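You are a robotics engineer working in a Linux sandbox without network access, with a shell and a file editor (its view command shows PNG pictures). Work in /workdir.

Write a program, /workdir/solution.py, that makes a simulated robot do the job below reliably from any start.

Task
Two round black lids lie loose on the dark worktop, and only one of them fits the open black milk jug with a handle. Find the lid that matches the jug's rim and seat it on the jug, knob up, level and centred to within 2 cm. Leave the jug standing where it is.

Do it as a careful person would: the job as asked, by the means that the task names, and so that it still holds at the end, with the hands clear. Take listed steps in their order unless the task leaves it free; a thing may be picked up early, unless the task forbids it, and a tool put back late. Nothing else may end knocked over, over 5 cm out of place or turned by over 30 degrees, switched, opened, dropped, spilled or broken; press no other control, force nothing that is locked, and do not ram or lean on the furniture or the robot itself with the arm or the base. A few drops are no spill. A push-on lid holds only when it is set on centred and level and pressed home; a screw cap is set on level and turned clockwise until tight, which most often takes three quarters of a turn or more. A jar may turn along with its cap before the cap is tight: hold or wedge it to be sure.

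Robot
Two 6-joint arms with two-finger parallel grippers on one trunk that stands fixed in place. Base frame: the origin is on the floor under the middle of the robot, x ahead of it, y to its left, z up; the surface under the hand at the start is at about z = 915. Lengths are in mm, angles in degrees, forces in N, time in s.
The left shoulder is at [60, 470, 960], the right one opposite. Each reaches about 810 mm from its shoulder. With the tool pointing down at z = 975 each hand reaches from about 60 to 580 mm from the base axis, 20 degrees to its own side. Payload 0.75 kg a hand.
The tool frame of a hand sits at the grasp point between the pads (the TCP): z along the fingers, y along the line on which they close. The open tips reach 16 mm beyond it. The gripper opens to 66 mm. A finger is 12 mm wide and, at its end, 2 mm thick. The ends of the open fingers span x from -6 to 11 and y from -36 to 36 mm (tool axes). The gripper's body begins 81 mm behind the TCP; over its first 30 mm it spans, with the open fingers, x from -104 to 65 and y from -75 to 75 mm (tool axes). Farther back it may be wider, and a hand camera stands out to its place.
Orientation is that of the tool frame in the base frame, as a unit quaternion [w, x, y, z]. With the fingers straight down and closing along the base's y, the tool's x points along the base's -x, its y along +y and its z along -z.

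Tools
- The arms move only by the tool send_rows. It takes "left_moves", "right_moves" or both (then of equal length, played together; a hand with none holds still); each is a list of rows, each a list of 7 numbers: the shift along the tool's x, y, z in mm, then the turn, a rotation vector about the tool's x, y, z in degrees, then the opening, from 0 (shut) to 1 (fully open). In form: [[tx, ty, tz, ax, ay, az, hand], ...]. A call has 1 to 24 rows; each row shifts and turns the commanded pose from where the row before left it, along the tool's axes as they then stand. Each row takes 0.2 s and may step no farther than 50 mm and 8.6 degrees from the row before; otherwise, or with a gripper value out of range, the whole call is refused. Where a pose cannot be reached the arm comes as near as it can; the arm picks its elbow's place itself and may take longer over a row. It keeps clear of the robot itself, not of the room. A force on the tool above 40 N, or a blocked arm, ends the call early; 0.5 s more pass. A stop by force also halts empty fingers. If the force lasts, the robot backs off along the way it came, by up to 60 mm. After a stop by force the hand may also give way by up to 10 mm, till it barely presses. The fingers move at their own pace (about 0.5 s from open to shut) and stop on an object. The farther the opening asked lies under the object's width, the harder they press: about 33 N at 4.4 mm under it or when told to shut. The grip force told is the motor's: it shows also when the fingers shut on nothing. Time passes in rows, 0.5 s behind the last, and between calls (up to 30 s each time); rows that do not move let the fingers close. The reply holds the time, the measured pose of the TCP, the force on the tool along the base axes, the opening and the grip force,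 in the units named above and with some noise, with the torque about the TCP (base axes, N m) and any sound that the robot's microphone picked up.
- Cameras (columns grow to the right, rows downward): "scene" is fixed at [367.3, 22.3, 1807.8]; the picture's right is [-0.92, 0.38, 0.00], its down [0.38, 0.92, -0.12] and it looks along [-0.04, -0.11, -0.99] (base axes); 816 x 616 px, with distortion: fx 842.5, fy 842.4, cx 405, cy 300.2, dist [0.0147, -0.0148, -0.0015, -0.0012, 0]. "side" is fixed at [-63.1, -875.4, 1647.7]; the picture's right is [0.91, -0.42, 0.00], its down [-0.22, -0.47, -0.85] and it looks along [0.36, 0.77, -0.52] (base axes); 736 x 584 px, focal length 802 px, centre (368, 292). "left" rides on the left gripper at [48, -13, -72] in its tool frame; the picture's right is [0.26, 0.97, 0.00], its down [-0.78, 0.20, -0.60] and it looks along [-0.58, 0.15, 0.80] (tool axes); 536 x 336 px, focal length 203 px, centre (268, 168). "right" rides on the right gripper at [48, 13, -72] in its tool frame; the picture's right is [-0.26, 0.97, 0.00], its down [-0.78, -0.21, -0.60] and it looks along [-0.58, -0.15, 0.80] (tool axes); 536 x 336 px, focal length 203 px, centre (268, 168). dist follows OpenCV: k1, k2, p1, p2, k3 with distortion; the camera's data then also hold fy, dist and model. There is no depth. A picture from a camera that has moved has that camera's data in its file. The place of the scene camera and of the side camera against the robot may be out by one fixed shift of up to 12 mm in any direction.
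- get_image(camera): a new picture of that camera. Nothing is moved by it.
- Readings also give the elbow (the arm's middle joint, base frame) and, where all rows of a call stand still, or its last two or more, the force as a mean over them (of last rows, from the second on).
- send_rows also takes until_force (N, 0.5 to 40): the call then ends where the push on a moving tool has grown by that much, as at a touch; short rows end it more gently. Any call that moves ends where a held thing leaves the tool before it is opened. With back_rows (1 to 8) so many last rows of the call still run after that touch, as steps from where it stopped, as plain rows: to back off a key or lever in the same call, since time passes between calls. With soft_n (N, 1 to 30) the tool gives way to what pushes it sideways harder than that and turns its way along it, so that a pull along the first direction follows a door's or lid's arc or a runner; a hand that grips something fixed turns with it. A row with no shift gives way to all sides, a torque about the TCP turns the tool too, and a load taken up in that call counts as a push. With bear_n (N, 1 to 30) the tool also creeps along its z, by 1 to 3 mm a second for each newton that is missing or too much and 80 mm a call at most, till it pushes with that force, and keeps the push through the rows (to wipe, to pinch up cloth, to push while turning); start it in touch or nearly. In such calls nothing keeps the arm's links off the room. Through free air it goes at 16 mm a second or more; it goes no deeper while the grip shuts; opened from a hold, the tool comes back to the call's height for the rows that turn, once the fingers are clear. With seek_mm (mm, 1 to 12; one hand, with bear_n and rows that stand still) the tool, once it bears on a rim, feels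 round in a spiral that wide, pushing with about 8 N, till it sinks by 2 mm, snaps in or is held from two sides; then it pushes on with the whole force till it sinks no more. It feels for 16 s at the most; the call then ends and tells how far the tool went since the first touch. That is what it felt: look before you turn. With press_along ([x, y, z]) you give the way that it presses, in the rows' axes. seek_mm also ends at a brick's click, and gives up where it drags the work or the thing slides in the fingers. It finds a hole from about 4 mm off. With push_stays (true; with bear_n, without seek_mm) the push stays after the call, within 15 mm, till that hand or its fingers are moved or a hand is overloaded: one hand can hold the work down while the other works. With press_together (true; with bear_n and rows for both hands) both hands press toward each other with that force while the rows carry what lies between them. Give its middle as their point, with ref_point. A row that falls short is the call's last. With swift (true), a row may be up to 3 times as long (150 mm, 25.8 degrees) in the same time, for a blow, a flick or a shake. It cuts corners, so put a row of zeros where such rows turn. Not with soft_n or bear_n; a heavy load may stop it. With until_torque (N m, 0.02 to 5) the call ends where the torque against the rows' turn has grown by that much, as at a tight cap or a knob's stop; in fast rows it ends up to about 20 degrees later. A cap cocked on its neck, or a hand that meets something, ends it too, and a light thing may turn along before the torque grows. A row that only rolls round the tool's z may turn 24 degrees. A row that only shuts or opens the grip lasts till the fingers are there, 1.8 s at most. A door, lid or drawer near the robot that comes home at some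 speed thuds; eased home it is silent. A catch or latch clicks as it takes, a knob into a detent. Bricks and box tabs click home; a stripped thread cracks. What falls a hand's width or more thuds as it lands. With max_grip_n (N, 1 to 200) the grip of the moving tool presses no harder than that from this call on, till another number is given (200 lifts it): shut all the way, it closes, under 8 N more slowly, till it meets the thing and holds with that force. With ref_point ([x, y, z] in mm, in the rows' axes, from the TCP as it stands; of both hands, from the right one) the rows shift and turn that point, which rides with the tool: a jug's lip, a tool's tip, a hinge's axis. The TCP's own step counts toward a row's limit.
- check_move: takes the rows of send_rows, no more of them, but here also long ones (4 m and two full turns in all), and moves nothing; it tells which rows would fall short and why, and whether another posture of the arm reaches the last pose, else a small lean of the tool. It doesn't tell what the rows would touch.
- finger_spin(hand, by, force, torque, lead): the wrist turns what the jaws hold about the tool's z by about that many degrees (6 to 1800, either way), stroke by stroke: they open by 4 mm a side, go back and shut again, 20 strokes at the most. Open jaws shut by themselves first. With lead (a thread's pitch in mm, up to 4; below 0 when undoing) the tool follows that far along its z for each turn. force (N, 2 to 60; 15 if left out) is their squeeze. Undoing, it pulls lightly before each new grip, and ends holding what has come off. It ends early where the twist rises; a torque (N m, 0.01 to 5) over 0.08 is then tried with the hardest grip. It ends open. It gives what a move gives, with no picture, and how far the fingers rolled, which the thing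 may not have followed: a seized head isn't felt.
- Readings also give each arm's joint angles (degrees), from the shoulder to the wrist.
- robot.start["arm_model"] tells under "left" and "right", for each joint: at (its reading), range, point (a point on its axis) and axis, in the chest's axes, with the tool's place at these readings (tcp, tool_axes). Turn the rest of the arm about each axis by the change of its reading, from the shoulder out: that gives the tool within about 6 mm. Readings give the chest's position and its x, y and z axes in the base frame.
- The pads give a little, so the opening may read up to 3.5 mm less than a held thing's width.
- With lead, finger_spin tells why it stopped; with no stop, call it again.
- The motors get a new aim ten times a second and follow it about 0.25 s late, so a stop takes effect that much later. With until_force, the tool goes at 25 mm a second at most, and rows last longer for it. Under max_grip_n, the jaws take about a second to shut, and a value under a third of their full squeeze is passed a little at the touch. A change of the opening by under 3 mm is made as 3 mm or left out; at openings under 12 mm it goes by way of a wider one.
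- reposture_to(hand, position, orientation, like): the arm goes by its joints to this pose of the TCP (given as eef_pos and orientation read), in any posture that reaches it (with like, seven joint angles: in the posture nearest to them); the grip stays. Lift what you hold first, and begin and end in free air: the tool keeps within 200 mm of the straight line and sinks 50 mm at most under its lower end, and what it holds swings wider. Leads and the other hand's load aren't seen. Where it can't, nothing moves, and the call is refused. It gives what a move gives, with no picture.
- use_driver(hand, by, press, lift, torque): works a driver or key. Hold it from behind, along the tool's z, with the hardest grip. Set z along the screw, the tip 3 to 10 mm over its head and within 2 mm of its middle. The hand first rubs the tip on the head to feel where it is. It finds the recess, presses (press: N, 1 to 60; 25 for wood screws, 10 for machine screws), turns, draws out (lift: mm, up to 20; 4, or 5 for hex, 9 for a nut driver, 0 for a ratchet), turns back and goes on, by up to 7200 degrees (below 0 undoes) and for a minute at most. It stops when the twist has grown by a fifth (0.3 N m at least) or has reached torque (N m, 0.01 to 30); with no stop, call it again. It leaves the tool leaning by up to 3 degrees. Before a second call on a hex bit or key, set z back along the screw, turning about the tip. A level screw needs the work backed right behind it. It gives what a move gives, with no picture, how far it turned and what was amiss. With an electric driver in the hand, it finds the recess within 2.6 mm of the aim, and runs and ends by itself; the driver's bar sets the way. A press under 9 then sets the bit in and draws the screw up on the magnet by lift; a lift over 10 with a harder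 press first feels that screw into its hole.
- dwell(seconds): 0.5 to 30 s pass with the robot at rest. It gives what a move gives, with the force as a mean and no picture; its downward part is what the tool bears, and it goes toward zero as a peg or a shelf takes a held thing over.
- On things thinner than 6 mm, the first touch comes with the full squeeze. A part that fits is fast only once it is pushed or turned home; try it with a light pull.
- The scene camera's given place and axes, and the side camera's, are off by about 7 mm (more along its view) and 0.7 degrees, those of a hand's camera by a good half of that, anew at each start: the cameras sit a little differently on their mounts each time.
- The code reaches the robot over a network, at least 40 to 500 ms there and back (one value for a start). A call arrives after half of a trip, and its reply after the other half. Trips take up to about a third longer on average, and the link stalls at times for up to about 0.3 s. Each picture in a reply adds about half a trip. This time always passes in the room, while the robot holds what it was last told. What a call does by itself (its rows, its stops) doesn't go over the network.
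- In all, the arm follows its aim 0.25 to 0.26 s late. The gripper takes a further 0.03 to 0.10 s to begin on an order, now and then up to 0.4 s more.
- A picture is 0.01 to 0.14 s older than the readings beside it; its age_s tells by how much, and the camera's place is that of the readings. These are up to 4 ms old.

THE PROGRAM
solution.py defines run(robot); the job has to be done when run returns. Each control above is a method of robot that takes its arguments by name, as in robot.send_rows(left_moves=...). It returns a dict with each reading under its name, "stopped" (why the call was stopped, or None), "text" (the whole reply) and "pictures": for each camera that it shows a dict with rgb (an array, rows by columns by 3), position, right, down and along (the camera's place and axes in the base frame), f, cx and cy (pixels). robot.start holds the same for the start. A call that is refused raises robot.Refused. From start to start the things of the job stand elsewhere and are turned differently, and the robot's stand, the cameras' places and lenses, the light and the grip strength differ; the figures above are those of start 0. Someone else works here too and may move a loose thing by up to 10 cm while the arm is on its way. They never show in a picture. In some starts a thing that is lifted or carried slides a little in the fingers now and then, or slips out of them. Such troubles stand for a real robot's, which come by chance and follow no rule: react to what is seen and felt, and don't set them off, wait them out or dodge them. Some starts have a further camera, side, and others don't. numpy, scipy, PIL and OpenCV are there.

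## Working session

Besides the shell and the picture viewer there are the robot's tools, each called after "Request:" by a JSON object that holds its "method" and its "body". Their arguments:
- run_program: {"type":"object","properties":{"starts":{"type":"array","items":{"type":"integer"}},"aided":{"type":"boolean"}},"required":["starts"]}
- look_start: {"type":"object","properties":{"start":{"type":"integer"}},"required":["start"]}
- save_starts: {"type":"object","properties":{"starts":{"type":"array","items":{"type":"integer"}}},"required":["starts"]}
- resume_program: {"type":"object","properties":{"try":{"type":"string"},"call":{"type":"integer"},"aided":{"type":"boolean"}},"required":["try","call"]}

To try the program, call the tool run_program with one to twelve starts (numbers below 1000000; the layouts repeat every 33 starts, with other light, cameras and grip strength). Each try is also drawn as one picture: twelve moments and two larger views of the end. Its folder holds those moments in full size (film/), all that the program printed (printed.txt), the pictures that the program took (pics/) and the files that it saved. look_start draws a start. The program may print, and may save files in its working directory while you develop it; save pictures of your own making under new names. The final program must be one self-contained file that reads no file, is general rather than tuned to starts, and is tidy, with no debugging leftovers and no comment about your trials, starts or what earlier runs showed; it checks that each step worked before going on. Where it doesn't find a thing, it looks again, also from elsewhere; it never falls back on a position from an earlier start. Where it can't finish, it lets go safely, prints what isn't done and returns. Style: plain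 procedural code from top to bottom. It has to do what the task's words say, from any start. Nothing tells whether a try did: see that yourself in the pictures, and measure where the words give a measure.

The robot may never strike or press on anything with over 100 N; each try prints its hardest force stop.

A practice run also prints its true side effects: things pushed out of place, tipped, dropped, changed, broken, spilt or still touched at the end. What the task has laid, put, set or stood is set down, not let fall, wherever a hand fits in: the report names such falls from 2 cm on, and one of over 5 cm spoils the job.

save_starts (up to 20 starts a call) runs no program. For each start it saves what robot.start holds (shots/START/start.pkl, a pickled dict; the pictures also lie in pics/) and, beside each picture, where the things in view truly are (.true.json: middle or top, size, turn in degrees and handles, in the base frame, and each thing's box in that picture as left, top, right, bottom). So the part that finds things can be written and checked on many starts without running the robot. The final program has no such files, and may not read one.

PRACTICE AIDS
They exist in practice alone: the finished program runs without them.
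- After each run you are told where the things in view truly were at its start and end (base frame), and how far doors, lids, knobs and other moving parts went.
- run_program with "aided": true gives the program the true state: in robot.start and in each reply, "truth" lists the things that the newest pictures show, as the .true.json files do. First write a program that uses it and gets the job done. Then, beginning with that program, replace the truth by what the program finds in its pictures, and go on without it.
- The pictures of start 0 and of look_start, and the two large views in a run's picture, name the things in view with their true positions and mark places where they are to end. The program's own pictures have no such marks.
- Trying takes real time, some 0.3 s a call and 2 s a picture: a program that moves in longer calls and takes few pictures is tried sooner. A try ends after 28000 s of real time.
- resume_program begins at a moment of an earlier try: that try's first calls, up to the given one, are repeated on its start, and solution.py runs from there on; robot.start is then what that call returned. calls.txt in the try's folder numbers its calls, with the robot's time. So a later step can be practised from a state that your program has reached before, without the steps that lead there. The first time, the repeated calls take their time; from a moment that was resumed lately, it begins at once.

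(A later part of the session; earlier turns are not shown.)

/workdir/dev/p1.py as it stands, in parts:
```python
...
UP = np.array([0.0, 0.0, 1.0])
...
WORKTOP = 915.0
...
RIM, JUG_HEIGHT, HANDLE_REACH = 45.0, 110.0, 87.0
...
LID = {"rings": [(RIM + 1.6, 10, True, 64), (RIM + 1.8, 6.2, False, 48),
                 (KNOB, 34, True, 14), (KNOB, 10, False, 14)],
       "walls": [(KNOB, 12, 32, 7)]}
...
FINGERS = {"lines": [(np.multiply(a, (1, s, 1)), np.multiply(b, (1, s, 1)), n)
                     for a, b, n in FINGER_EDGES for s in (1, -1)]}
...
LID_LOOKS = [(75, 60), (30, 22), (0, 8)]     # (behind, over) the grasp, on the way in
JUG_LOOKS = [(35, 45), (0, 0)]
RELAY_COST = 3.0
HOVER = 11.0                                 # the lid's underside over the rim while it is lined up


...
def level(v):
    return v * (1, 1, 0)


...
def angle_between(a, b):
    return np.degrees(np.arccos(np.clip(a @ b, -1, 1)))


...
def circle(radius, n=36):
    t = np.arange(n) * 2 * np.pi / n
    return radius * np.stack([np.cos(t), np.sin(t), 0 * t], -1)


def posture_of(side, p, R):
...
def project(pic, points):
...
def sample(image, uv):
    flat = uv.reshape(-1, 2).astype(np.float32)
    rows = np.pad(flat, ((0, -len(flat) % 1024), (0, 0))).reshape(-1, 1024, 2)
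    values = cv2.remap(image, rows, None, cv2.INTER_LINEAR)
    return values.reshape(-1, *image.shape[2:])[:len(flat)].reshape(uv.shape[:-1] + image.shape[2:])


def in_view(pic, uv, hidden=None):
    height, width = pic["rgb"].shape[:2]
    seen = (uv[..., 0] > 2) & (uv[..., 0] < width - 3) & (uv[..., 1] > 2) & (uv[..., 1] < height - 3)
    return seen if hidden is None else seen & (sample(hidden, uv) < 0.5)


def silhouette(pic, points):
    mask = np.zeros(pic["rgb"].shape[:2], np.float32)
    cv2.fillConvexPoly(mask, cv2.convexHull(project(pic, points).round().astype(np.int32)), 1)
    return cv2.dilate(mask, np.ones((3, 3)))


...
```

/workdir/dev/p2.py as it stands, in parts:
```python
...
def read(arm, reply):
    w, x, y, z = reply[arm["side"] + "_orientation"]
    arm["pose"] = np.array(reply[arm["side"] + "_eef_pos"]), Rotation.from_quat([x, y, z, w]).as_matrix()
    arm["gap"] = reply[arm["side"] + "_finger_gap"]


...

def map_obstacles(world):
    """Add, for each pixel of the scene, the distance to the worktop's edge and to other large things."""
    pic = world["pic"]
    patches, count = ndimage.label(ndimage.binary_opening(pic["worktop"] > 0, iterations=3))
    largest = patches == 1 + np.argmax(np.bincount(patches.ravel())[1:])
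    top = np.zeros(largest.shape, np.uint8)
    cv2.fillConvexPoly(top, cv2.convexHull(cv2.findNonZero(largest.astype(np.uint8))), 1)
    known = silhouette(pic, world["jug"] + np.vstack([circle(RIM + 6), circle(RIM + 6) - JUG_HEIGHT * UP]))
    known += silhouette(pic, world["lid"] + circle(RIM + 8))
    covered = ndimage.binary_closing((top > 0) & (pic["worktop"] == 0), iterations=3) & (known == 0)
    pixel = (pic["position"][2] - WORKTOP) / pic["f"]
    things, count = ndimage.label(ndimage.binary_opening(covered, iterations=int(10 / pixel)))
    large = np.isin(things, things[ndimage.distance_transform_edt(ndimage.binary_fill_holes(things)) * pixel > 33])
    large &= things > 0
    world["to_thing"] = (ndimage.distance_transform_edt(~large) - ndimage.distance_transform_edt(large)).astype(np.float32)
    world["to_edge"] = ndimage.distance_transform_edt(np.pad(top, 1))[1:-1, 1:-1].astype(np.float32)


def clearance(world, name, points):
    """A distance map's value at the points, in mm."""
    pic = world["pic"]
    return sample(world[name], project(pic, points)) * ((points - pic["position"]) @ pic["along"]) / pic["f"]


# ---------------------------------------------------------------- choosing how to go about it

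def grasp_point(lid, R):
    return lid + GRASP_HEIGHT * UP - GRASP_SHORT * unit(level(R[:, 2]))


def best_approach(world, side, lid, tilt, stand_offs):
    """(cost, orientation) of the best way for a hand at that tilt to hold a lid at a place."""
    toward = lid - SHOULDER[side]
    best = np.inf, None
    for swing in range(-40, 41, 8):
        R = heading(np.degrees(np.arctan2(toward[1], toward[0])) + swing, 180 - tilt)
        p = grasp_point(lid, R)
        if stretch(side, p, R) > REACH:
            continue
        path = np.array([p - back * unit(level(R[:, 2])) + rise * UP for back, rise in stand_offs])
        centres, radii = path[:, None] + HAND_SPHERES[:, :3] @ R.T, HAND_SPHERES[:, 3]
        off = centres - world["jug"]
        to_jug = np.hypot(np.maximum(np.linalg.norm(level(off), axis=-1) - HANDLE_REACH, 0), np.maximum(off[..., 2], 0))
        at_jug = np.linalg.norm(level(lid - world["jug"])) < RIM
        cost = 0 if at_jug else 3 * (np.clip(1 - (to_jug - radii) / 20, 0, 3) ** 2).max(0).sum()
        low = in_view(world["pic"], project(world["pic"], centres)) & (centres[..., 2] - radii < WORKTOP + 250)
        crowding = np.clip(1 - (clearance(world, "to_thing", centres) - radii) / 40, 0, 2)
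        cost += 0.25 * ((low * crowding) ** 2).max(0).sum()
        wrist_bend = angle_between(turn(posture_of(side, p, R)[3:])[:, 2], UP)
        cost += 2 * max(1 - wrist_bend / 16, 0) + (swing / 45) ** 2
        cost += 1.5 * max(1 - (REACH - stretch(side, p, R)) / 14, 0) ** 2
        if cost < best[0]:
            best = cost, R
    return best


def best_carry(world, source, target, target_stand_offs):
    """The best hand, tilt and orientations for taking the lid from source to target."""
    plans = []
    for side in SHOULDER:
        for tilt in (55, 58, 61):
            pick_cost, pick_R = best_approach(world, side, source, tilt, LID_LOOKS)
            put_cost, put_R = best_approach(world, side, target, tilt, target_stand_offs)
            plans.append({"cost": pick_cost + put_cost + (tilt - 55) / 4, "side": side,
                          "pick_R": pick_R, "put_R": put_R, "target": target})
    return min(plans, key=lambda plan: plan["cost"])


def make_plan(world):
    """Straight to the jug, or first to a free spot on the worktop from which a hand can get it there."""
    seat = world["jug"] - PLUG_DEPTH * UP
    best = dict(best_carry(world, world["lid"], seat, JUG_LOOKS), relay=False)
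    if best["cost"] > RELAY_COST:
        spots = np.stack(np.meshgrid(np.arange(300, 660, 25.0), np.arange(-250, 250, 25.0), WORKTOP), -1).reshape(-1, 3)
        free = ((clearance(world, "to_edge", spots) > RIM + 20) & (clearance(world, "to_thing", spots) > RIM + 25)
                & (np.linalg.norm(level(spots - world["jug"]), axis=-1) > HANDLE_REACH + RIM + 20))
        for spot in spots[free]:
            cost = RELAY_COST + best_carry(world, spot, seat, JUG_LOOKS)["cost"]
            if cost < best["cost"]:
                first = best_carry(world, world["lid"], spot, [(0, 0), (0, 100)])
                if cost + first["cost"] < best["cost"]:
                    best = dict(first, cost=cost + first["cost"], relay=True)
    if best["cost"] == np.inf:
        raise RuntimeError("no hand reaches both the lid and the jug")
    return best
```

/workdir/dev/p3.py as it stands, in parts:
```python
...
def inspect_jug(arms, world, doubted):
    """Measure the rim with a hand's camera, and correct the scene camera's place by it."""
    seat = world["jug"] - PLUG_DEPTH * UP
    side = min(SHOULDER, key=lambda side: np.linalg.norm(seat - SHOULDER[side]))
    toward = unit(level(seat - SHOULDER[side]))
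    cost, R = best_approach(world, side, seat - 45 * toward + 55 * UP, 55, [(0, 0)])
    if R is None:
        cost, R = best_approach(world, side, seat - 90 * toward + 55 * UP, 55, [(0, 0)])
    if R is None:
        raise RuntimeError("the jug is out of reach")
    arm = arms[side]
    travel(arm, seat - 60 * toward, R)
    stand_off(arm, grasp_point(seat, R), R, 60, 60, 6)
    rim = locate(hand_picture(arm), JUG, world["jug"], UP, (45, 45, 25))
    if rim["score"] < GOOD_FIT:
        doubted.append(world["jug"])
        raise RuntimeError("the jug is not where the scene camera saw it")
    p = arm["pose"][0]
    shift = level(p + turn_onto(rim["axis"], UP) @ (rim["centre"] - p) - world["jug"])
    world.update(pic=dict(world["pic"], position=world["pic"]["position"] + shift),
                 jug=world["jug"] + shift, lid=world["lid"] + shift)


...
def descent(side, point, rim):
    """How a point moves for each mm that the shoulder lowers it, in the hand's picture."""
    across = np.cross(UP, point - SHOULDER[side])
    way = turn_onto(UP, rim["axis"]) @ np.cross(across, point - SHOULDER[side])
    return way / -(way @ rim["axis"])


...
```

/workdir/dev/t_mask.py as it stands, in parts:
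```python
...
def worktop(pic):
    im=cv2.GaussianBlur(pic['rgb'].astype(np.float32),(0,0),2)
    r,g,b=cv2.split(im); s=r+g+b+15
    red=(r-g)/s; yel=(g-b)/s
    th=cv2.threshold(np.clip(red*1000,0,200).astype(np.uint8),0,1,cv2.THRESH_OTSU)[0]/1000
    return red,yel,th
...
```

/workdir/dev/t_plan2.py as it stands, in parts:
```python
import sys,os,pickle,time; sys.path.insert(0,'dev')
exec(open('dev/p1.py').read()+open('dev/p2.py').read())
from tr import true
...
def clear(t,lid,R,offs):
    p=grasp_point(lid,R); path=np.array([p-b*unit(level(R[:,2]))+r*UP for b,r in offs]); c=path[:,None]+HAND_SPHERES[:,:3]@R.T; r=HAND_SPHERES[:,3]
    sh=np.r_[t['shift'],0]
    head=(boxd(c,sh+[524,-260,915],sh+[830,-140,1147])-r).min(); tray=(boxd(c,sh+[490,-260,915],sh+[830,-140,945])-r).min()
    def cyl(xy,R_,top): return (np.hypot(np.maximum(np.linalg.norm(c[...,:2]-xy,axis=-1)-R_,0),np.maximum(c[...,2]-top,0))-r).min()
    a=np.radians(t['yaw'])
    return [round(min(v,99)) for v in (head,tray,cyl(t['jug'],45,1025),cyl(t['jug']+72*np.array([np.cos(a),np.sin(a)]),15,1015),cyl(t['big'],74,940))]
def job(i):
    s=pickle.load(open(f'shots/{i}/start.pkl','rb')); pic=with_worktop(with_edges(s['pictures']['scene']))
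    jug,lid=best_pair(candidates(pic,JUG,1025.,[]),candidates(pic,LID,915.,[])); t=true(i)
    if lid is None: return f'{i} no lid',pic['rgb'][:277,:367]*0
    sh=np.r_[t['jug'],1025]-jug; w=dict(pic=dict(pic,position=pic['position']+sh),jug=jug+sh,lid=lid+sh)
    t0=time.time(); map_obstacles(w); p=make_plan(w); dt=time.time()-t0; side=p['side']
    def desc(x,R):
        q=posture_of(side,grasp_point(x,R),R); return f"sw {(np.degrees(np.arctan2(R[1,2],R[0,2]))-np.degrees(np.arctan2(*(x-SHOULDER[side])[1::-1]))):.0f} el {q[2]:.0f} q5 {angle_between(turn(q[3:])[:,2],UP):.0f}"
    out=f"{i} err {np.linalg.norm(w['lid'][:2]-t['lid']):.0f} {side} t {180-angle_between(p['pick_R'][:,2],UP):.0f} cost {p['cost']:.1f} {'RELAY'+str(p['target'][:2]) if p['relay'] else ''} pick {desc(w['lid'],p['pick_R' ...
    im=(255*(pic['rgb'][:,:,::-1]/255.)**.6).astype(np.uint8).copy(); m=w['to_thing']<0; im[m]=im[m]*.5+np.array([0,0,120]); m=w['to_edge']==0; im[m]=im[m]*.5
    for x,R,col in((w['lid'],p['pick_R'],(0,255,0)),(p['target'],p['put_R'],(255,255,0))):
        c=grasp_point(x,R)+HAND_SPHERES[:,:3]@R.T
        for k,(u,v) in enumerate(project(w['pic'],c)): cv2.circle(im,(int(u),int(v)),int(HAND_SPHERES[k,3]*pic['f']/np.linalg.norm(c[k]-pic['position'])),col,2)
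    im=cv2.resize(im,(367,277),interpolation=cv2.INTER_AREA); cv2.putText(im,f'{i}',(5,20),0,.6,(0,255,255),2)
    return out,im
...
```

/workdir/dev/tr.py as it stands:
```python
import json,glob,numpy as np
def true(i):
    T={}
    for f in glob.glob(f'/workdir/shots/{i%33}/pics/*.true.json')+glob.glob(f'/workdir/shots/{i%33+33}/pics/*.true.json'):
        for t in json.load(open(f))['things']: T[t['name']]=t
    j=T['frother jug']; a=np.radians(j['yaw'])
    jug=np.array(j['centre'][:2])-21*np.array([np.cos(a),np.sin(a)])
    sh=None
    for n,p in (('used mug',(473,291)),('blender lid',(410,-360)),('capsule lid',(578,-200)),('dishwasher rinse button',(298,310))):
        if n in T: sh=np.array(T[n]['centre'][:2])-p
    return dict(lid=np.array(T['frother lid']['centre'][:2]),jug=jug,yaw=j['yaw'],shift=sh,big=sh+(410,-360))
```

View /tmp/a.png

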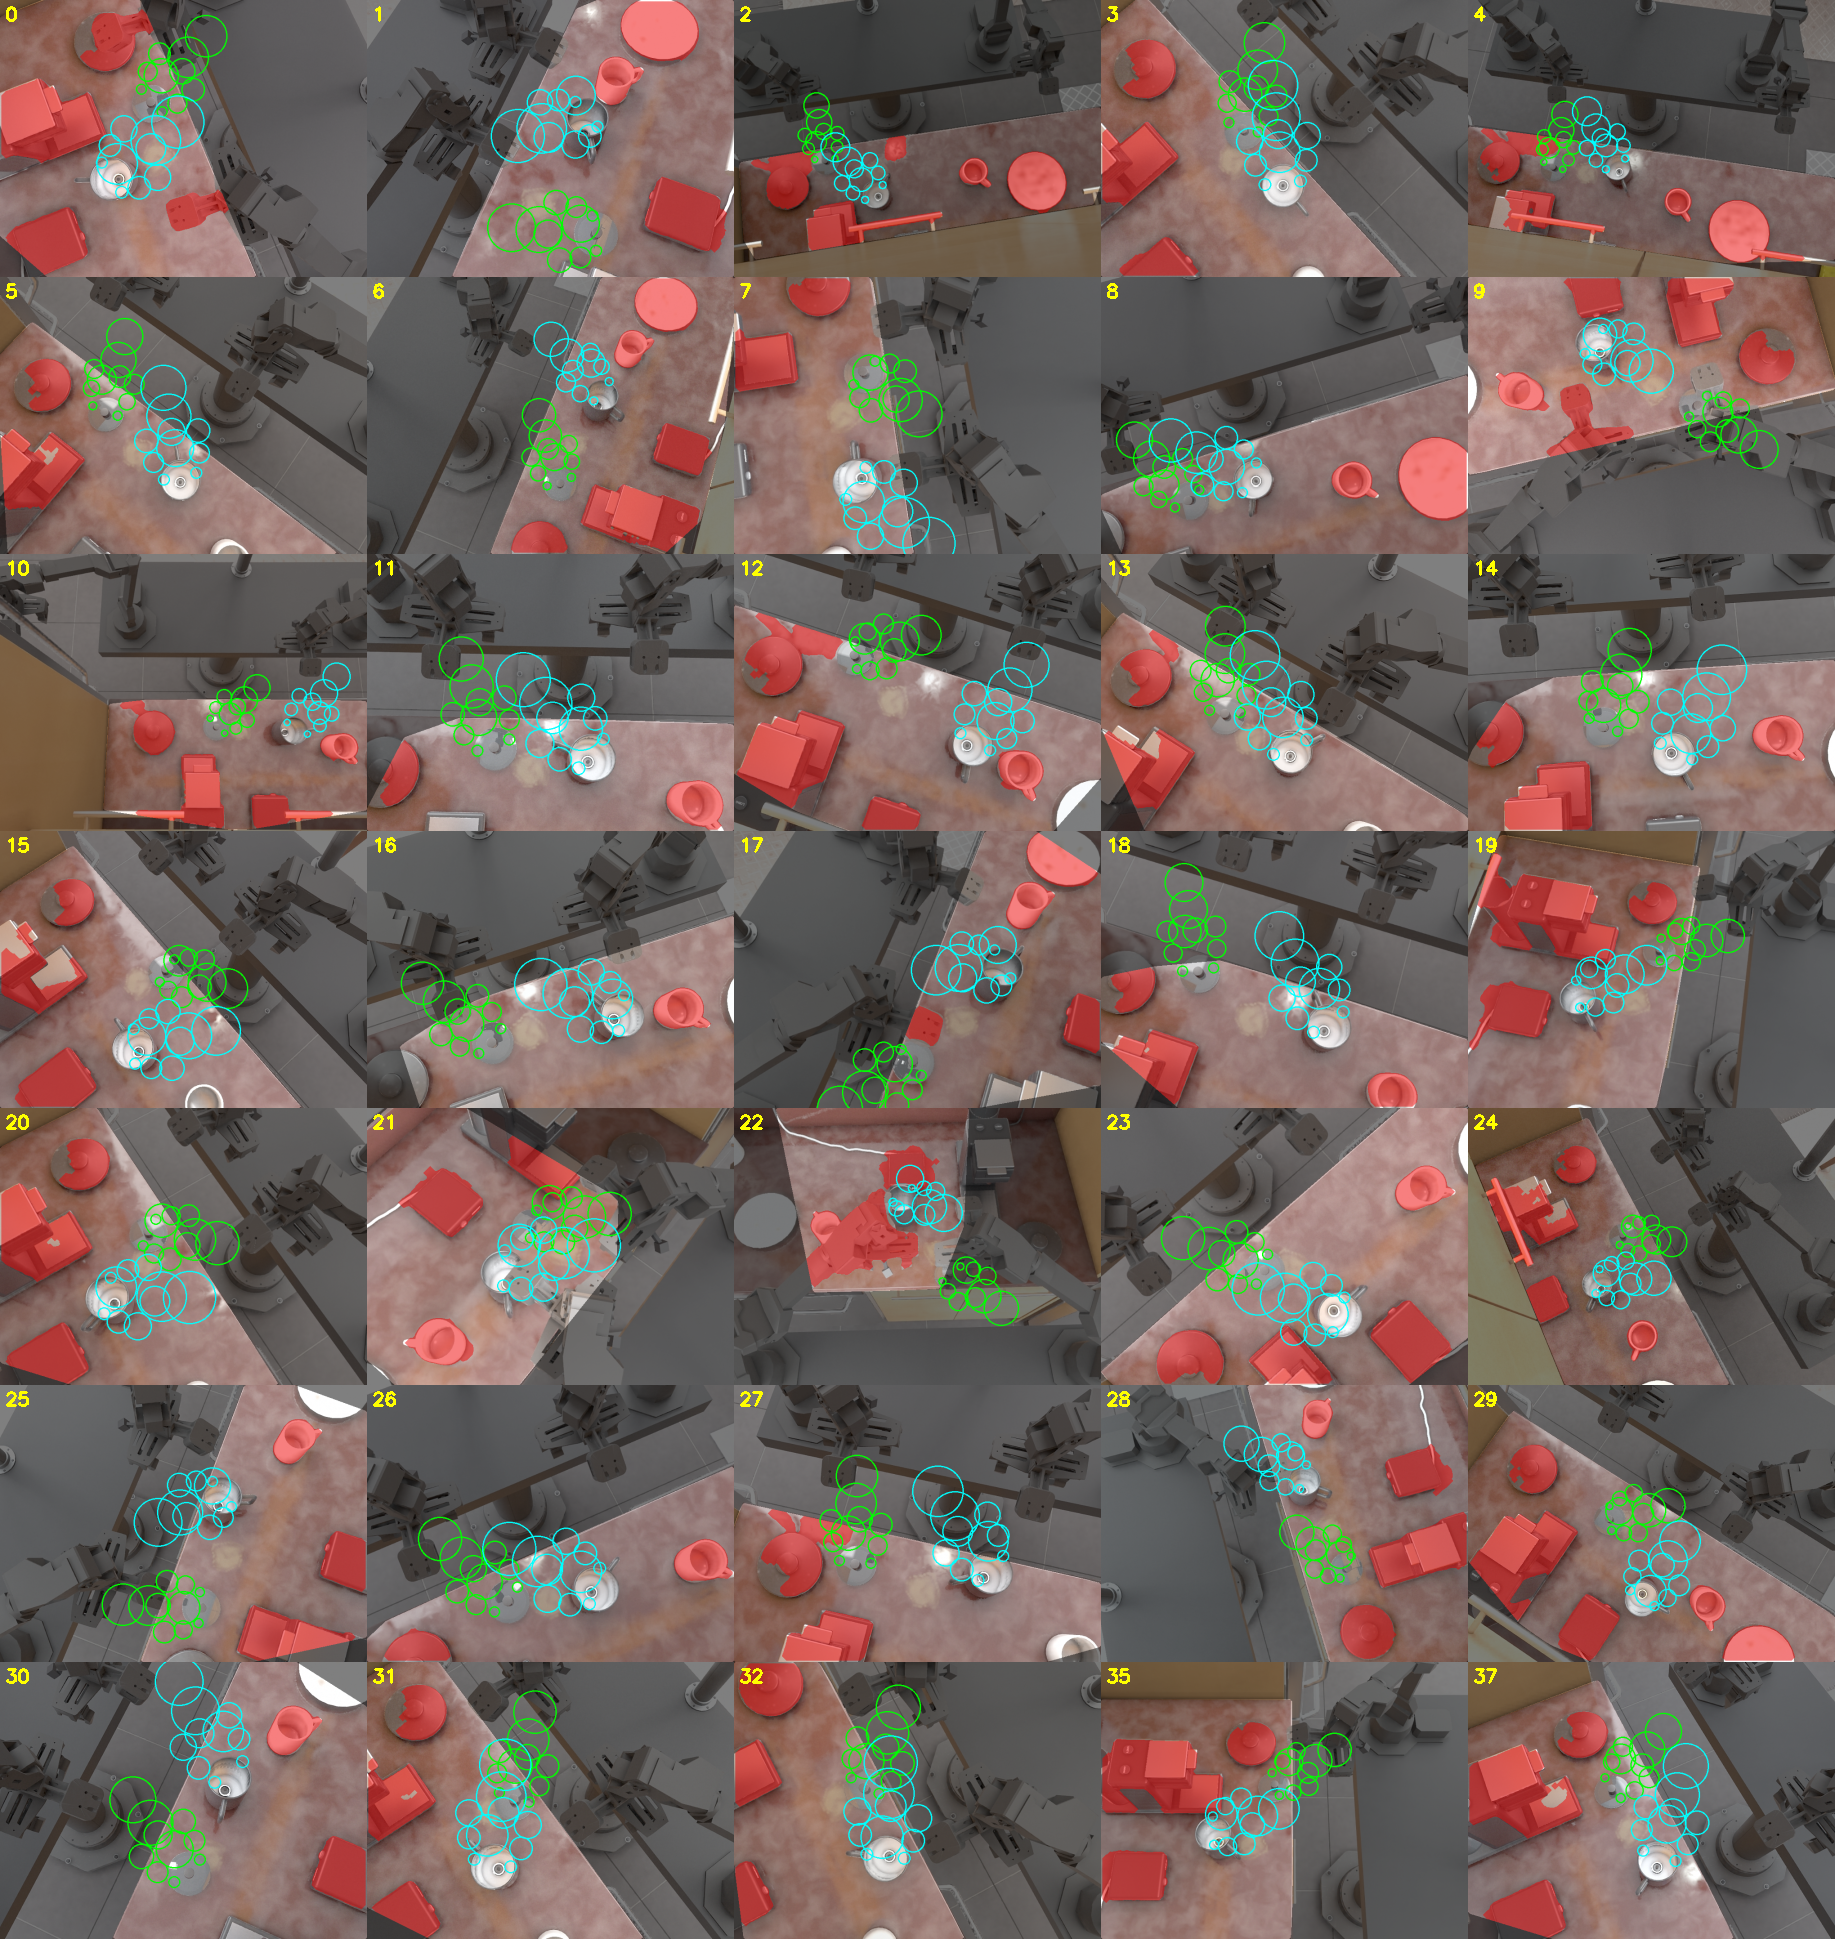

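```bash
cd /workdir; python3 - <<'E'
s=open('dev/p2.py').read()
a=s.index("def map_obstacles"); b=s.index("# ---------------------------------------------------------------- choosing")
s=s[:a]+'''def map_obstacles(world):
    """Add the worktop's front edge and a map of the distance to what is not seen to be bare."""
    pic = world["pic"]
    cells = MAP_CORNER + MAP_CELL * np.stack(np.meshgrid(np.arange(250), np.arange(350), 0), -1)[:, :, 0]
    uv = project(pic, cells)
    bare = ndimage.binary_opening(in_view(pic, uv) & (sample(pic["worktop"], uv) > 0.5), iterations=3)
    world["front"] = np.percentile(cells[bare][:, 0], 2)
    known = silhouette(pic, world["jug"] + np.vstack([circle(RIM + 6), circle(RIM + 6) - JUG_HEIGHT * UP]))
    known += silhouette(pic, world["lid"] + circle(RIM + 8))
    taken = ~bare & (sample(known, uv) == 0) & (cells[..., 0] > world["front"] + 40)
    patches, _ = ndimage.label(ndimage.binary_opening(taken, iterations=3))
    wide = MAP_CELL * ndimage.distance_transform_edt(patches > 0) > 35      # stains and glare are smaller
    taken = np.isin(patches, patches[wide])
    distance = ndimage.distance_transform_edt(~taken) - ndimage.distance_transform_edt(taken)
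    world["room"] = MAP_CELL * distance.astype(np.float32)


def room_at(world, points):
    """How far the scene camera's lines of sight through the points pass from obstacles."""
    eye = world["pic"]["position"]
    scale = (eye[2] - points[..., 2:]) / (eye[2] - WORKTOP)
    cells = (eye + (points - eye) / scale - MAP_CORNER)[..., :2] / MAP_CELL
    return scale[..., 0] * sample(world["room"], np.clip(cells, 0, np.subtract(world["room"].shape[::-1], 1)))


'''+s[b:]
s=s.replace('''        low = in_view(world["pic"], project(world["pic"], centres)) & (centres[..., 2] - radii < WORKTOP + 250)
        crowding = np.clip(1 - (clearance(world, "to_thing", centres) - radii) / 40, 0, 2)
''','''        low = centres[..., 2] - radii < WORKTOP + 250
        crowding = np.clip(1 - (room_at(world, centres) - radii) / 40, 0, 2)
''')
s=s.replace('''((clearance(world, "to_edge", spots) > RIM + 20) & (clearance(world, "to_thing", spots) > RIM + 25)''','''((spots[:, 0] > world["front"] + RIM + 10) & (room_at(world, spots) > RIM + 25)''')
open('dev/p2.py','w').write(s)
s=open('dev/p1.py').read()
s=s.replace("RELAY_COST = 3.0\n","RELAY_COST = 3.0\nMAP_CORNER, MAP_CELL = np.array([0.0, -700.0, WORKTOP]), 4.0\n")
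open('dev/p1.py','w').write(s)
s=open('dev/t_plan2.py').read()
s=s.replace("m=w['to_thing']<0; im[m]=im[m]*.5+np.array([0,0,120]); m=w['to_edge']==0; im[m]=im[m]*.5","v,u=np.indices(im.shape[:2]); q=w['pic']; d=q['along']+q['right']*((u-q['cx'])/q['f'])[...,None]+q['down']*((v-q['cy'])/q['f'])[...,None]; P=q['position']+d*((915-q['position'][2])/d[...,2])[...,None]; m=room_at(w,P)<0; im[m]=im[m]*.5+np.array([0,0,120]); m=P[...,0]<w['front']; im[m]=im[m]*.5")
s=s.replace('{dt:.1f}s"','{dt:.1f}s front {w[\'front\']-t[\'shift\'][0]}"')
open('dev/t_plan2.py','w').write(s)
E
OMP_NUM_THREADS=1 python3 dev/t_plan2.py
```

```text
0 err 6 right t 55 cost 1.4  pick sw -16 el 123 q5 21 [99, 99, 99, 99, 51] put sw -32 el 60 q5 48 [49, 99, 8, 47, 99] 0.1s front 304.0
1 err 0 right t 55 cost 5.1  pick sw -24 el 73 q5 29 [-2, 13, 99, 71, 99] put sw 16 el 24 q5 47 [99, 99, 8, 33, 99] 1.5s front 96.0
2 err 2 right t 55 cost 0.6  pick sw -16 el 119 q5 21 [99, 99, 99, 99, 38] put sw -16 el 49 q5 37 [38, 99, 8, 27, 99] 0.0s front 300.0
3 err 1 right t 61 cost 2.0  pick sw -16 el 85 q5 20 [99, 99, 80, 99, 99] put sw -0 el 24 q5 35 [99, 99, 8, 47, 99] 0.1s front 294.0
4 err 3 right t 55 cost 2.3  pick sw -16 el 97 q5 19 [99, 77, 99, 99, 55] put sw 0 el 51 q5 31 [99, 99, 8, 56, 99] 0.1s front 294.0
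5 err 5 right t 58 cost 1.3  pick sw -16 el 99 q5 20 [99, 99, 99, 99, 50] put sw 0 el 24 q5 39 [99, 99, 8, 14, 99] 0.1s front 298.0
6 err 4 left t 61 cost 2.6  pick sw 0 el 21 q5 26 [91, 57, 67, 99, 85] put sw 16 el 74 q5 25 [99, 99, 8, 62, 99] 0.1s front 294.0
7 err 0 right t 55 cost 0.1  pick sw -16 el 108 q5 19 [99, 99, 99, 99, 94] put sw -0 el 36 q5 37 [99, 99, 8, 33, 99] 0.1s front 296.0
8 err 2 right t 55 cost 0.1  pick sw -16 el 102 q5 19 [99, 83, 83, 99, 99] put sw 0 el 64 q5 26 [99, 99, 8, 30, 99] 0.1s front 292.0
9 err 1 right t 55 cost 0.7  pick sw -16 el 125 q5 22 [99, 99, 99, 99, 84] put sw -8 el 33 q5 40 [79, 99, 8, 21, 99] 0.1s front 296.0
10 err 0 left t 55 cost 0.2  pick sw 8 el 31 q5 31 [99, 72, 64, 99, 99] put sw 8 el 82 q5 22 [99, 99, 8, 29, 99] 0.1s front 296.0
11 err 1 right t 55 cost 0.1  pick sw -16 el 110 q5 19 [99, 99, 99, 77, 97] put sw -0 el 61 q5 27 [99, 99, 8, 22, 99] 0.1s front 296.0
12 err 8 left t 55 cost 0.6  pick sw 0 el 55 q5 18 [99, 99, 99, 99, 99] put sw 16 el 86 q5 27 [99, 99, 8, 54, 99] 0.1s front 292.0
13 err 2 right t 55 cost 0.1  pick sw -16 el 107 q5 19 [99, 87, 97, 99, 86] put sw 0 el 63 q5 26 [99, 99, 8, 25, 99] 0.1s front 294.0
14 err 5 left t 55 cost 1.5  pick sw 24 el 22 q5 44 [99, 79, 56, 99, 99] put sw 8 el 52 q5 32 [99, 99, 8, 35, 99] 0.0s front 296.0
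15 err 3 left t 55 cost 0.2  pick sw -16 el 79 q5 20 [99, 99, 89, 99, 99] put sw 8 el 56 q5 30 [99, 99, 8, 30, 99] 0.1s front 300.0
16 err 4 right t 55 cost 0.2  pick sw -16 el 114 q5 20 [99, 74, 99, 99, 76] put sw 0 el 28 q5 41 [99, 99, 8, 28, 99] 0.1s front 296.0
17 err 4 right t 55 cost 0.2  pick sw -16 el 124 q5 22 [99, 99, 99, 99, 67] put sw 0 el 46 q5 33 [99, 99, 8, 56, 99] 0.1s front 294.0
18 err 4 right t 61 cost 2.9  pick sw -8 el 113 q5 18 [99, 99, 99, 99, 47] put sw 0 el 19 q5 37 [99, 99, 8, 13, 99] 0.0s front 294.0
19 err 5 right t 61 cost 5.5  pick sw -24 el 114 q5 33 [99, 99, 99, 99, 39] put sw -8 el 26 q5 35 [35, 99, 8, 25, 99] 1.4s front 296.0
20 err 4 left t 55 cost 0.2  pick sw -0 el 54 q5 18 [99, 99, 73, 99, 99] put sw -0 el 26 q5 42 [99, 99, 8, 34, 99] 0.1s front 304.0
21 err 2 right t 55 cost 4.8  pick sw -16 el 81 q5 20 [28, 23, 52, 99, 99] put sw -24 el 37 q5 47 [99, 99, 8, 25, 99] 2.1s front 319.1200000000001
22 err 6 right t 55 cost 5.1  pick sw -40 el 106 q5 46 [99, 99, 99, 99, 99] put sw -16 el 33 q5 43 [81, 99, 8, 49, 99] 0.1s front 300.0
23 err 4 right t 55 cost 1.6  pick sw -16 el 98 q5 19 [99, 99, 99, 99, 99] put sw -8 el 28 q5 42 [11, 99, 8, 32, 99] 0.0s front 288.0
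24 err 1 left t 55 cost 0.0  pick sw 0 el 57 q5 17 [99, 99, 78, 99, 99] put sw -0 el 32 q5 39 [99, 99, 8, 28, 99] 0.1s front 298.0
25 err 0 right t 55 cost 0.2  pick sw -16 el 108 q5 19 [99, 94, 99, 99, 39] put sw -0 el 60 q5 27 [99, 99, 8, 47, 99] 0.1s front 292.0
26 err 3 right t 55 cost 0.1  pick sw -16 el 102 q5 19 [99, 99, 99, 99, 86] put sw 0 el 46 q5 33 [99, 99, 8, 30, 99] 0.1s front 292.0
27 err 1 right t 55 cost 0.6  pick sw -24 el 108 q5 28 [99, 99, 99, 99, 32] put sw 0 el 54 q5 29 [99, 99, 8, 28, 99] 0.1s front 296.0
28 err 2 left t 55 cost 0.3  pick sw 8 el 26 q5 33 [81, 48, 51, 70, 78] put sw 8 el 95 q5 19 [99, 99, 8, 62, 99] 0.0s front 296.0
29 err 1 left t 55 cost 0.8  pick sw -0 el 49 q5 21 [99, 90, 99, 99, 99] put sw 32 el 34 q5 54 [99, 99, 8, 25, 99] 0.1s front 300.0
30 err 3 left t 55 cost 0.8  pick sw 24 el 25 q5 43 [99, 99, 57, 39, 99] put sw 0 el 78 q5 21 [99, 99, 8, 43, 99] 0.0s front 294.0
31 err 4 right t 55 cost 0.2  pick sw -16 el 97 q5 19 [99, 99, 99, 99, 99] put sw -8 el 37 q5 38 [99, 99, 8, 28, 99] 0.1s front 302.0
32 err 2 right t 55 cost 0.1  pick sw -16 el 93 q5 19 [99, 99, 83, 99, 99] put sw 0 el 38 q5 37 [99, 99, 8, 25, 99] 0.1s front 296.0
35 err 2 right t 55 cost 2.2  pick sw -16 el 118 q5 21 [99, 99, 99, 99, 38] put sw -32 el 37 q5 53 [50, 99, 8, 33, 99] 0.0s front 300.0
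37 err 1 right t 55 cost 0.3  pick sw -16 el 96 q5 19 [99, 76, 99, 99, 57] put sw 0 el 51 q5 31 [99, 99, 8, 56, 99] 0.1s front 302.0
```

```bash
cd /workdir; python3 - <<'E'
s=open('dev/p2.py').read()
s=s.replace('''    world["front"] = np.percentile(cells[bare][:, 0], 2)
''','''    patches, _ = ndimage.label(bare)
    world["front"] = np.percentile(cells[patches == np.bincount(patches[bare]).argmax()][:, 0], 2)
    ring = world["jug"] + circle(HANDLE_REACH - 15, 72)
    handle = ring[sample(pic["worktop"], project(pic, ring - 15 * UP)) < 0.7]
    world["posts"] = np.array([[*world["jug"], RIM]] + [[*point, 15] for point in handle])
''')
s=s.replace('''    """Add the worktop's front edge and a map of the distance to what is not seen to be bare."""''','''    """Add the worktop's front edge, the jug and its handle as posts (top and radius),
    and a map of the distance to whatever else is not seen to be bare worktop."""''')
s=s.replace('''        off = centres - world["jug"]
        to_jug = np.hypot(np.maximum(np.linalg.norm(level(off), axis=-1) - HANDLE_REACH, 0), np.maximum(off[..., 2], 0))
''','''        off = centres[..., None, :] - world["posts"][:, :3]
        aside = np.linalg.norm(level(off), axis=-1) - world["posts"][:, 3]
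        to_jug = np.hypot(np.maximum(aside, 0), np.maximum(off[..., 2], 0)).min(-1)
''')
s=s.replace("(np.clip(1 - (to_jug - radii) / 20, 0, 3) ** 2)","(np.clip(1 - (to_jug - radii) / 35, 0, 3) ** 2)")
s=s.replace("source, tilt, LID_LOOKS)","source, tilt, LID_LOOKS + [(0, 100)])")
s=s.replace("0.25 * ((low","0.4 * ((low")
open('dev/p2.py','w').write(s)
s=open('dev/p3.py').read()
s=s.replace('''jug=world["jug"] + shift, lid=world["lid"] + shift)''','''jug=world["jug"] + shift, lid=world["lid"] + shift)
    map_obstacles(world)''')
open('dev/p3.py','w').write(s)
E
OMP_NUM_THREADS=1 python3 dev/t_plan2.py | cut -c1-170
```

```text
0 err 6 left t 55 cost 2.1  pick sw 0 el 49 q5 21 [99, 81, 55, 99, 99] put sw 40 el 28 q5 63 [66, 99, 8, 59, 99] 0.1s front 304.0
1 err 0 right t 55 cost 1.5  pick sw -32 el 69 q5 38 [6, 15, 94, 65, 99] put sw 0 el 31 q5 40 [99, 99, 8, 27, 99] 0.1s front 296.0
2 err 2 right t 55 cost 0.8  pick sw -16 el 119 q5 21 [99, 99, 99, 99, 38] put sw -16 el 49 q5 37 [38, 99, 8, 27, 99] 0.1s front 300.0
3 err 1 right t 61 cost 2.0  pick sw -16 el 85 q5 20 [99, 99, 80, 99, 99] put sw -0 el 24 q5 35 [99, 99, 8, 47, 99] 0.1s front 294.0
4 err 3 right t 55 cost 3.6  pick sw -32 el 90 q5 37 [99, 82, 99, 99, 68] put sw 0 el 51 q5 31 [99, 99, 8, 56, 99] 0.7s front 294.0
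5 err 5 right t 58 cost 1.9  pick sw -24 el 96 q5 29 [99, 99, 99, 99, 57] put sw 0 el 24 q5 39 [99, 99, 8, 14, 99] 0.1s front 298.0
6 err 4 left t 61 cost 2.7  pick sw 0 el 21 q5 26 [91, 57, 67, 99, 85] put sw 16 el 74 q5 25 [99, 99, 8, 62, 99] 0.0s front 294.0
7 err 0 right t 55 cost 0.3  pick sw -16 el 108 q5 19 [99, 99, 99, 99, 94] put sw -0 el 36 q5 37 [99, 99, 8, 33, 99] 0.1s front 296.0
8 err 2 right t 55 cost 0.1  pick sw -16 el 102 q5 19 [99, 83, 83, 99, 99] put sw 0 el 64 q5 26 [99, 99, 8, 30, 99] 0.1s front 292.0
9 err 1 right t 55 cost 1.2  pick sw -16 el 125 q5 22 [99, 99, 99, 99, 84] put sw -8 el 33 q5 40 [79, 99, 8, 21, 99] 0.1s front 296.0
10 err 0 left t 55 cost 0.2  pick sw -0 el 32 q5 28 [99, 68, 45, 99, 99] put sw 16 el 80 q5 28 [99, 99, 8, 27, 99] 0.1s front 296.0
11 err 1 right t 55 cost 0.1  pick sw -16 el 110 q5 19 [99, 99, 99, 77, 97] put sw -0 el 61 q5 27 [99, 99, 8, 22, 99] 0.1s front 296.0
12 err 8 left t 55 cost 0.8  pick sw 0 el 55 q5 18 [99, 99, 99, 99, 99] put sw 24 el 84 q5 36 [99, 99, 8, 59, 99] 0.1s front 292.0
13 err 2 right t 55 cost 0.3  pick sw -24 el 105 q5 28 [99, 92, 92, 99, 91] put sw 0 el 63 q5 26 [99, 99, 8, 25, 99] 0.1s front 294.0
14 err 5 left t 55 cost 0.2  pick sw 8 el 34 q5 29 [94, 69, 37, 99, 99] put sw 16 el 49 q5 37 [99, 99, 8, 39, 99] 0.1s front 296.0
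15 err 3 left t 55 cost 0.2  pick sw -16 el 79 q5 20 [99, 99, 89, 99, 99] put sw 8 el 56 q5 30 [99, 99, 8, 30, 99] 0.1s front 299.52
16 err 4 right t 55 cost 0.3  pick sw -16 el 114 q5 20 [99, 74, 99, 99, 76] put sw 0 el 28 q5 41 [99, 99, 8, 28, 99] 0.1s front 296.0
17 err 4 right t 55 cost 0.3  pick sw -16 el 124 q5 22 [99, 99, 99, 99, 67] put sw 0 el 46 q5 33 [99, 99, 8, 56, 99] 0.1s front 294.0
18 err 4 right t 61 cost 3.0  pick sw -16 el 111 q5 24 [99, 99, 99, 99, 55] put sw 0 el 19 q5 37 [99, 99, 8, 13, 99] 1.3s front 294.0
19 err 5 right t 55 cost 7.9 RELAY[475.  75.] pick sw -40 el 103 q5 46 [99, 99, 99, 99, 45] put sw -8 el 59 q5 19 [99, 99, 83, 61, 99] 1.9s front 296.0
20 err 4 left t 55 cost 0.2  pick sw -0 el 54 q5 18 [99, 99, 73, 99, 99] put sw -0 el 26 q5 42 [99, 99, 8, 34, 99] 0.1s front 304.0
21 err 2 right t 55 cost 7.8  pick sw -32 el 73 q5 38 [45, 31, 36, 99, 99] put sw -24 el 37 q5 47 [99, 99, 8, 25, 99] 1.9s front 324.0
22 err 6 right t 55 cost 11.3  pick sw -40 el 106 q5 46 [99, 99, 99, 99, 99] put sw -16 el 33 q5 43 [81, 99, 8, 49, 99] 0.1s front 292.0
23 err 4 right t 55 cost 2.3  pick sw -16 el 98 q5 19 [99, 99, 99, 99, 99] put sw -16 el 23 q5 47 [16, 99, 8, 29, 99] 0.1s front 288.0
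24 err 1 left t 55 cost 0.0  pick sw 0 el 57 q5 17 [99, 99, 78, 99, 99] put sw -0 el 32 q5 39 [99, 99, 8, 28, 99] 0.1s front 298.0
25 err 0 right t 55 cost 0.5  pick sw -24 el 105 q5 28 [99, 99, 99, 99, 45] put sw -0 el 60 q5 27 [99, 99, 8, 47, 99] 0.1s front 292.0
26 err 3 right t 55 cost 0.1  pick sw -16 el 102 q5 19 [99, 99, 99, 99, 86] put sw 0 el 46 q5 33 [99, 99, 8, 30, 99] 0.1s front 292.0
27 err 1 right t 55 cost 1.1  pick sw -32 el 104 q5 37 [99, 99, 99, 99, 34] put sw 0 el 54 q5 29 [99, 99, 8, 28, 99] 0.1s front 296.0
28 err 2 left t 55 cost 0.4  pick sw 0 el 28 q5 30 [78, 44, 41, 55, 83] put sw 8 el 95 q5 19 [99, 99, 8, 62, 99] 0.1s front 296.0
29 err 1 left t 55 cost 0.9  pick sw -0 el 49 q5 21 [99, 90, 99, 99, 99] put sw 32 el 34 q5 54 [99, 99, 8, 25, 99] 0.1s front 300.0
30 err 3 left t 55 cost 0.4  pick sw 16 el 32 q5 34 [99, 99, 43, 28, 99] put sw 8 el 77 q5 23 [99, 99, 8, 39, 99] 0.1s front 294.0
31 err 4 right t 55 cost 0.2  pick sw -16 el 97 q5 19 [99, 99, 99, 99, 99] put sw -8 el 37 q5 38 [99, 99, 8, 28, 99] 0.1s front 302.0
32 err 2 right t 55 cost 0.1  pick sw -16 el 93 q5 19 [99, 99, 83, 99, 99] put sw 0 el 38 q5 37 [99, 99, 8, 25, 99] 0.1s front 296.0
35 err 2 right t 55 cost 4.1  pick sw -24 el 115 q5 29 [99, 99, 99, 99, 41] put sw -32 el 37 q5 53 [50, 99, 8, 33, 99] 0.5s front 296.0
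37 err 1 right t 55 cost 1.6  pick sw -32 el 89 q5 37 [99, 81, 99, 99, 70] put sw 0 el 51 q5 31 [99, 99, 8, 56, 99] 0.1s front 302.0
```

```bash
cd /workdir; cat > dev/hook.py <<'E'


# ======== development hook (not part of the final program)
import pickle as _pk, time as _tm
np.set_printoptions(precision=1, suppress=True, linewidth=200)
_L, _T, _OUT, _N = [], {}, [], [0]
def _say(*a, loud=False):
    t = ' '.join(str(x) for x in a); _OUT.append(t)
    if loud: print(t)
def _tl():
    l = _T.get('frother lid'); j = _T.get('frother jug')
    s = ''
    if l: s += f"lid {l['centre']} tilt {l.get('tilt')}"
    if j:
        a = np.radians(j['yaw']); s += f" jug {np.array(j['centre'][:2]) - 21 * np.array([np.cos(a), np.sin(a)])} z {j['centre'][2]} tilt {j.get('tilt')}"
    return s
class _R:
    def __init__(s, r): s.r = r; s.start = r.start; s.Refused = r.Refused
    def get_image(s, **k):
        o = s.r.get_image(**k); _N[0] += 1
        _T.clear(); _T.update({t['name']: t for t in o.get('truth', [])})
        _L.append(dict(cam=k['camera'], n=_N[0], truth=dict(_T), fits=[], pic={a: b for a, b in o['pictures'][k['camera']].items() if a != 'rgb'}))
        return o
    def send_rows(s, **k):
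        o = s.r.send_rows(**k); _N[0] += 1; s.t = o['time']
        h = 'left' if 'left_moves' in k else 'right'; f = np.linalg.norm(o[h + '_contact_force'])
        _OUT.append(f"      #{_N[0]} t{o['time']} {h} {len(k[h + '_moves'])} {o[h + '_eef_pos']} gap {o[h + '_finger_gap']} F {o[h + '_contact_force']} q {o[h + '_joint angles']}")
        if o['stopped']: _say('STOPPED', _N[0], o['stopped'], o['text'][:300], loud=True)
        return o
def _wrap(name, after):
    f = globals()[name]
    def g(*a, **k):
        n = _N[0]; r = f(*a, **k); after(r, n, *a, **k); return r
    globals()[name] = g
def _loc(r, n, pic, shape, c, ax, span, *a, **k):
    if _L and 'worktop' not in pic and shape is not FINGERS:
        _L[-1]['fits'].append(('LID' if shape is LID else 'JUG', r)); _L[-1]['pic']['position'] = pic['position']
        _say('   fit', _N[0], 'LID' if shape is LID else 'JUG', r['centre'], 'd', r['centre'] - c, 'ax', np.degrees(r['axis'][:2]), f"{r['score']:.2f}", _tl())
_wrap('locate', _loc)
_wrap('settle', lambda r, n, arm, p, R, tol, *a: _say('  settle', _N[0] - n, 'calls', f'tol {tol:.1f}', arm['pose'][0] - p, 'bias', arm['bias'].round(2)))
_wrap('survey', lambda r, n, *a: _say('survey', r['jug'], r['lid'], _tl(), loud=True))
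_wrap('take_up_arm', lambda r, n, *a: _say('mount', r['mount_error']))
_wrap('inspect_jug', lambda r, n, arms, w, *a: _say('inspected', w['jug'], w['lid']))
def _pl(r, n, w):
    def d(x, R): return f"az {np.degrees(np.arctan2(R[1,2],R[0,2])):.0f} el {posture_of(r['side'],grasp_point(x,R),R)[2]:.0f}"
    _say('plan', r['side'], f"t {180-angle_between(r['pick_R'][:,2],UP):.0f} cost {r['cost']:.1f}", 'RELAY' if r['relay'] else '', d(w['lid'], r['pick_R']), '->', d(r['target'], r['put_R']), loud=True)
_wrap('make_plan', _pl)
_wrap('pick', lambda r, n, arm, *a: _say('picked', _N[0], 'gap', arm['gap'], 'held', arm['held'][0], loud=True))
_wrap('see_held_lid', lambda r, n, arm, *a: _say('   held', arm['held'][0], np.degrees(arm['held'][1])))
def _lu(r, n, arm, *a):
    lid, rim = r[:2]; h = (lid['centre'] - rim['centre']) @ rim['axis']
    _say('lined up', _N[0] - n, 'calls h', round(h, 1), 'miss', lid['centre'] + h * descent(arm['side'], lid['centre'], rim) - rim['centre'], 'tilt', round(angle_between(lid['axis'], rim['axis']), 1), f"{lid['score']:.2f} {rim['score']:.2f}", loud=True)
_wrap('line_up', _lu)
_wrap('plug_depth', lambda r, n, lid, rim: _say('depth', _N[0], round(r, 1), lid['centre'] - rim['centre'], 'tilt', round(angle_between(lid['axis'], rim['axis']), 1), _tl(), loud=True))
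_run = run
def run(robot):
    r = _R(robot)
    try: _run(r)
    finally:
        print('time', r.t, 'calls', _N[0], 'pics', len(_L))
        open('log.txt', 'w').write('\n'.join(_OUT)); _pk.dump(_L, open('log.pkl', 'wb'))
E
cat > dev/build.sh <<'E'
cd /workdir; cat dev/p1.py dev/p2.py dev/p3.py > dev/final.py
if [ "$1" = clean ]; then cp dev/final.py solution.py; else cat dev/final.py dev/hook.py > solution.py; fi
python3 -c "import ast;ast.parse(open('solution.py').read())"; wc -l dev/final.py
E
sh dev/build.sh
```

```text
737 dev/final.py
```

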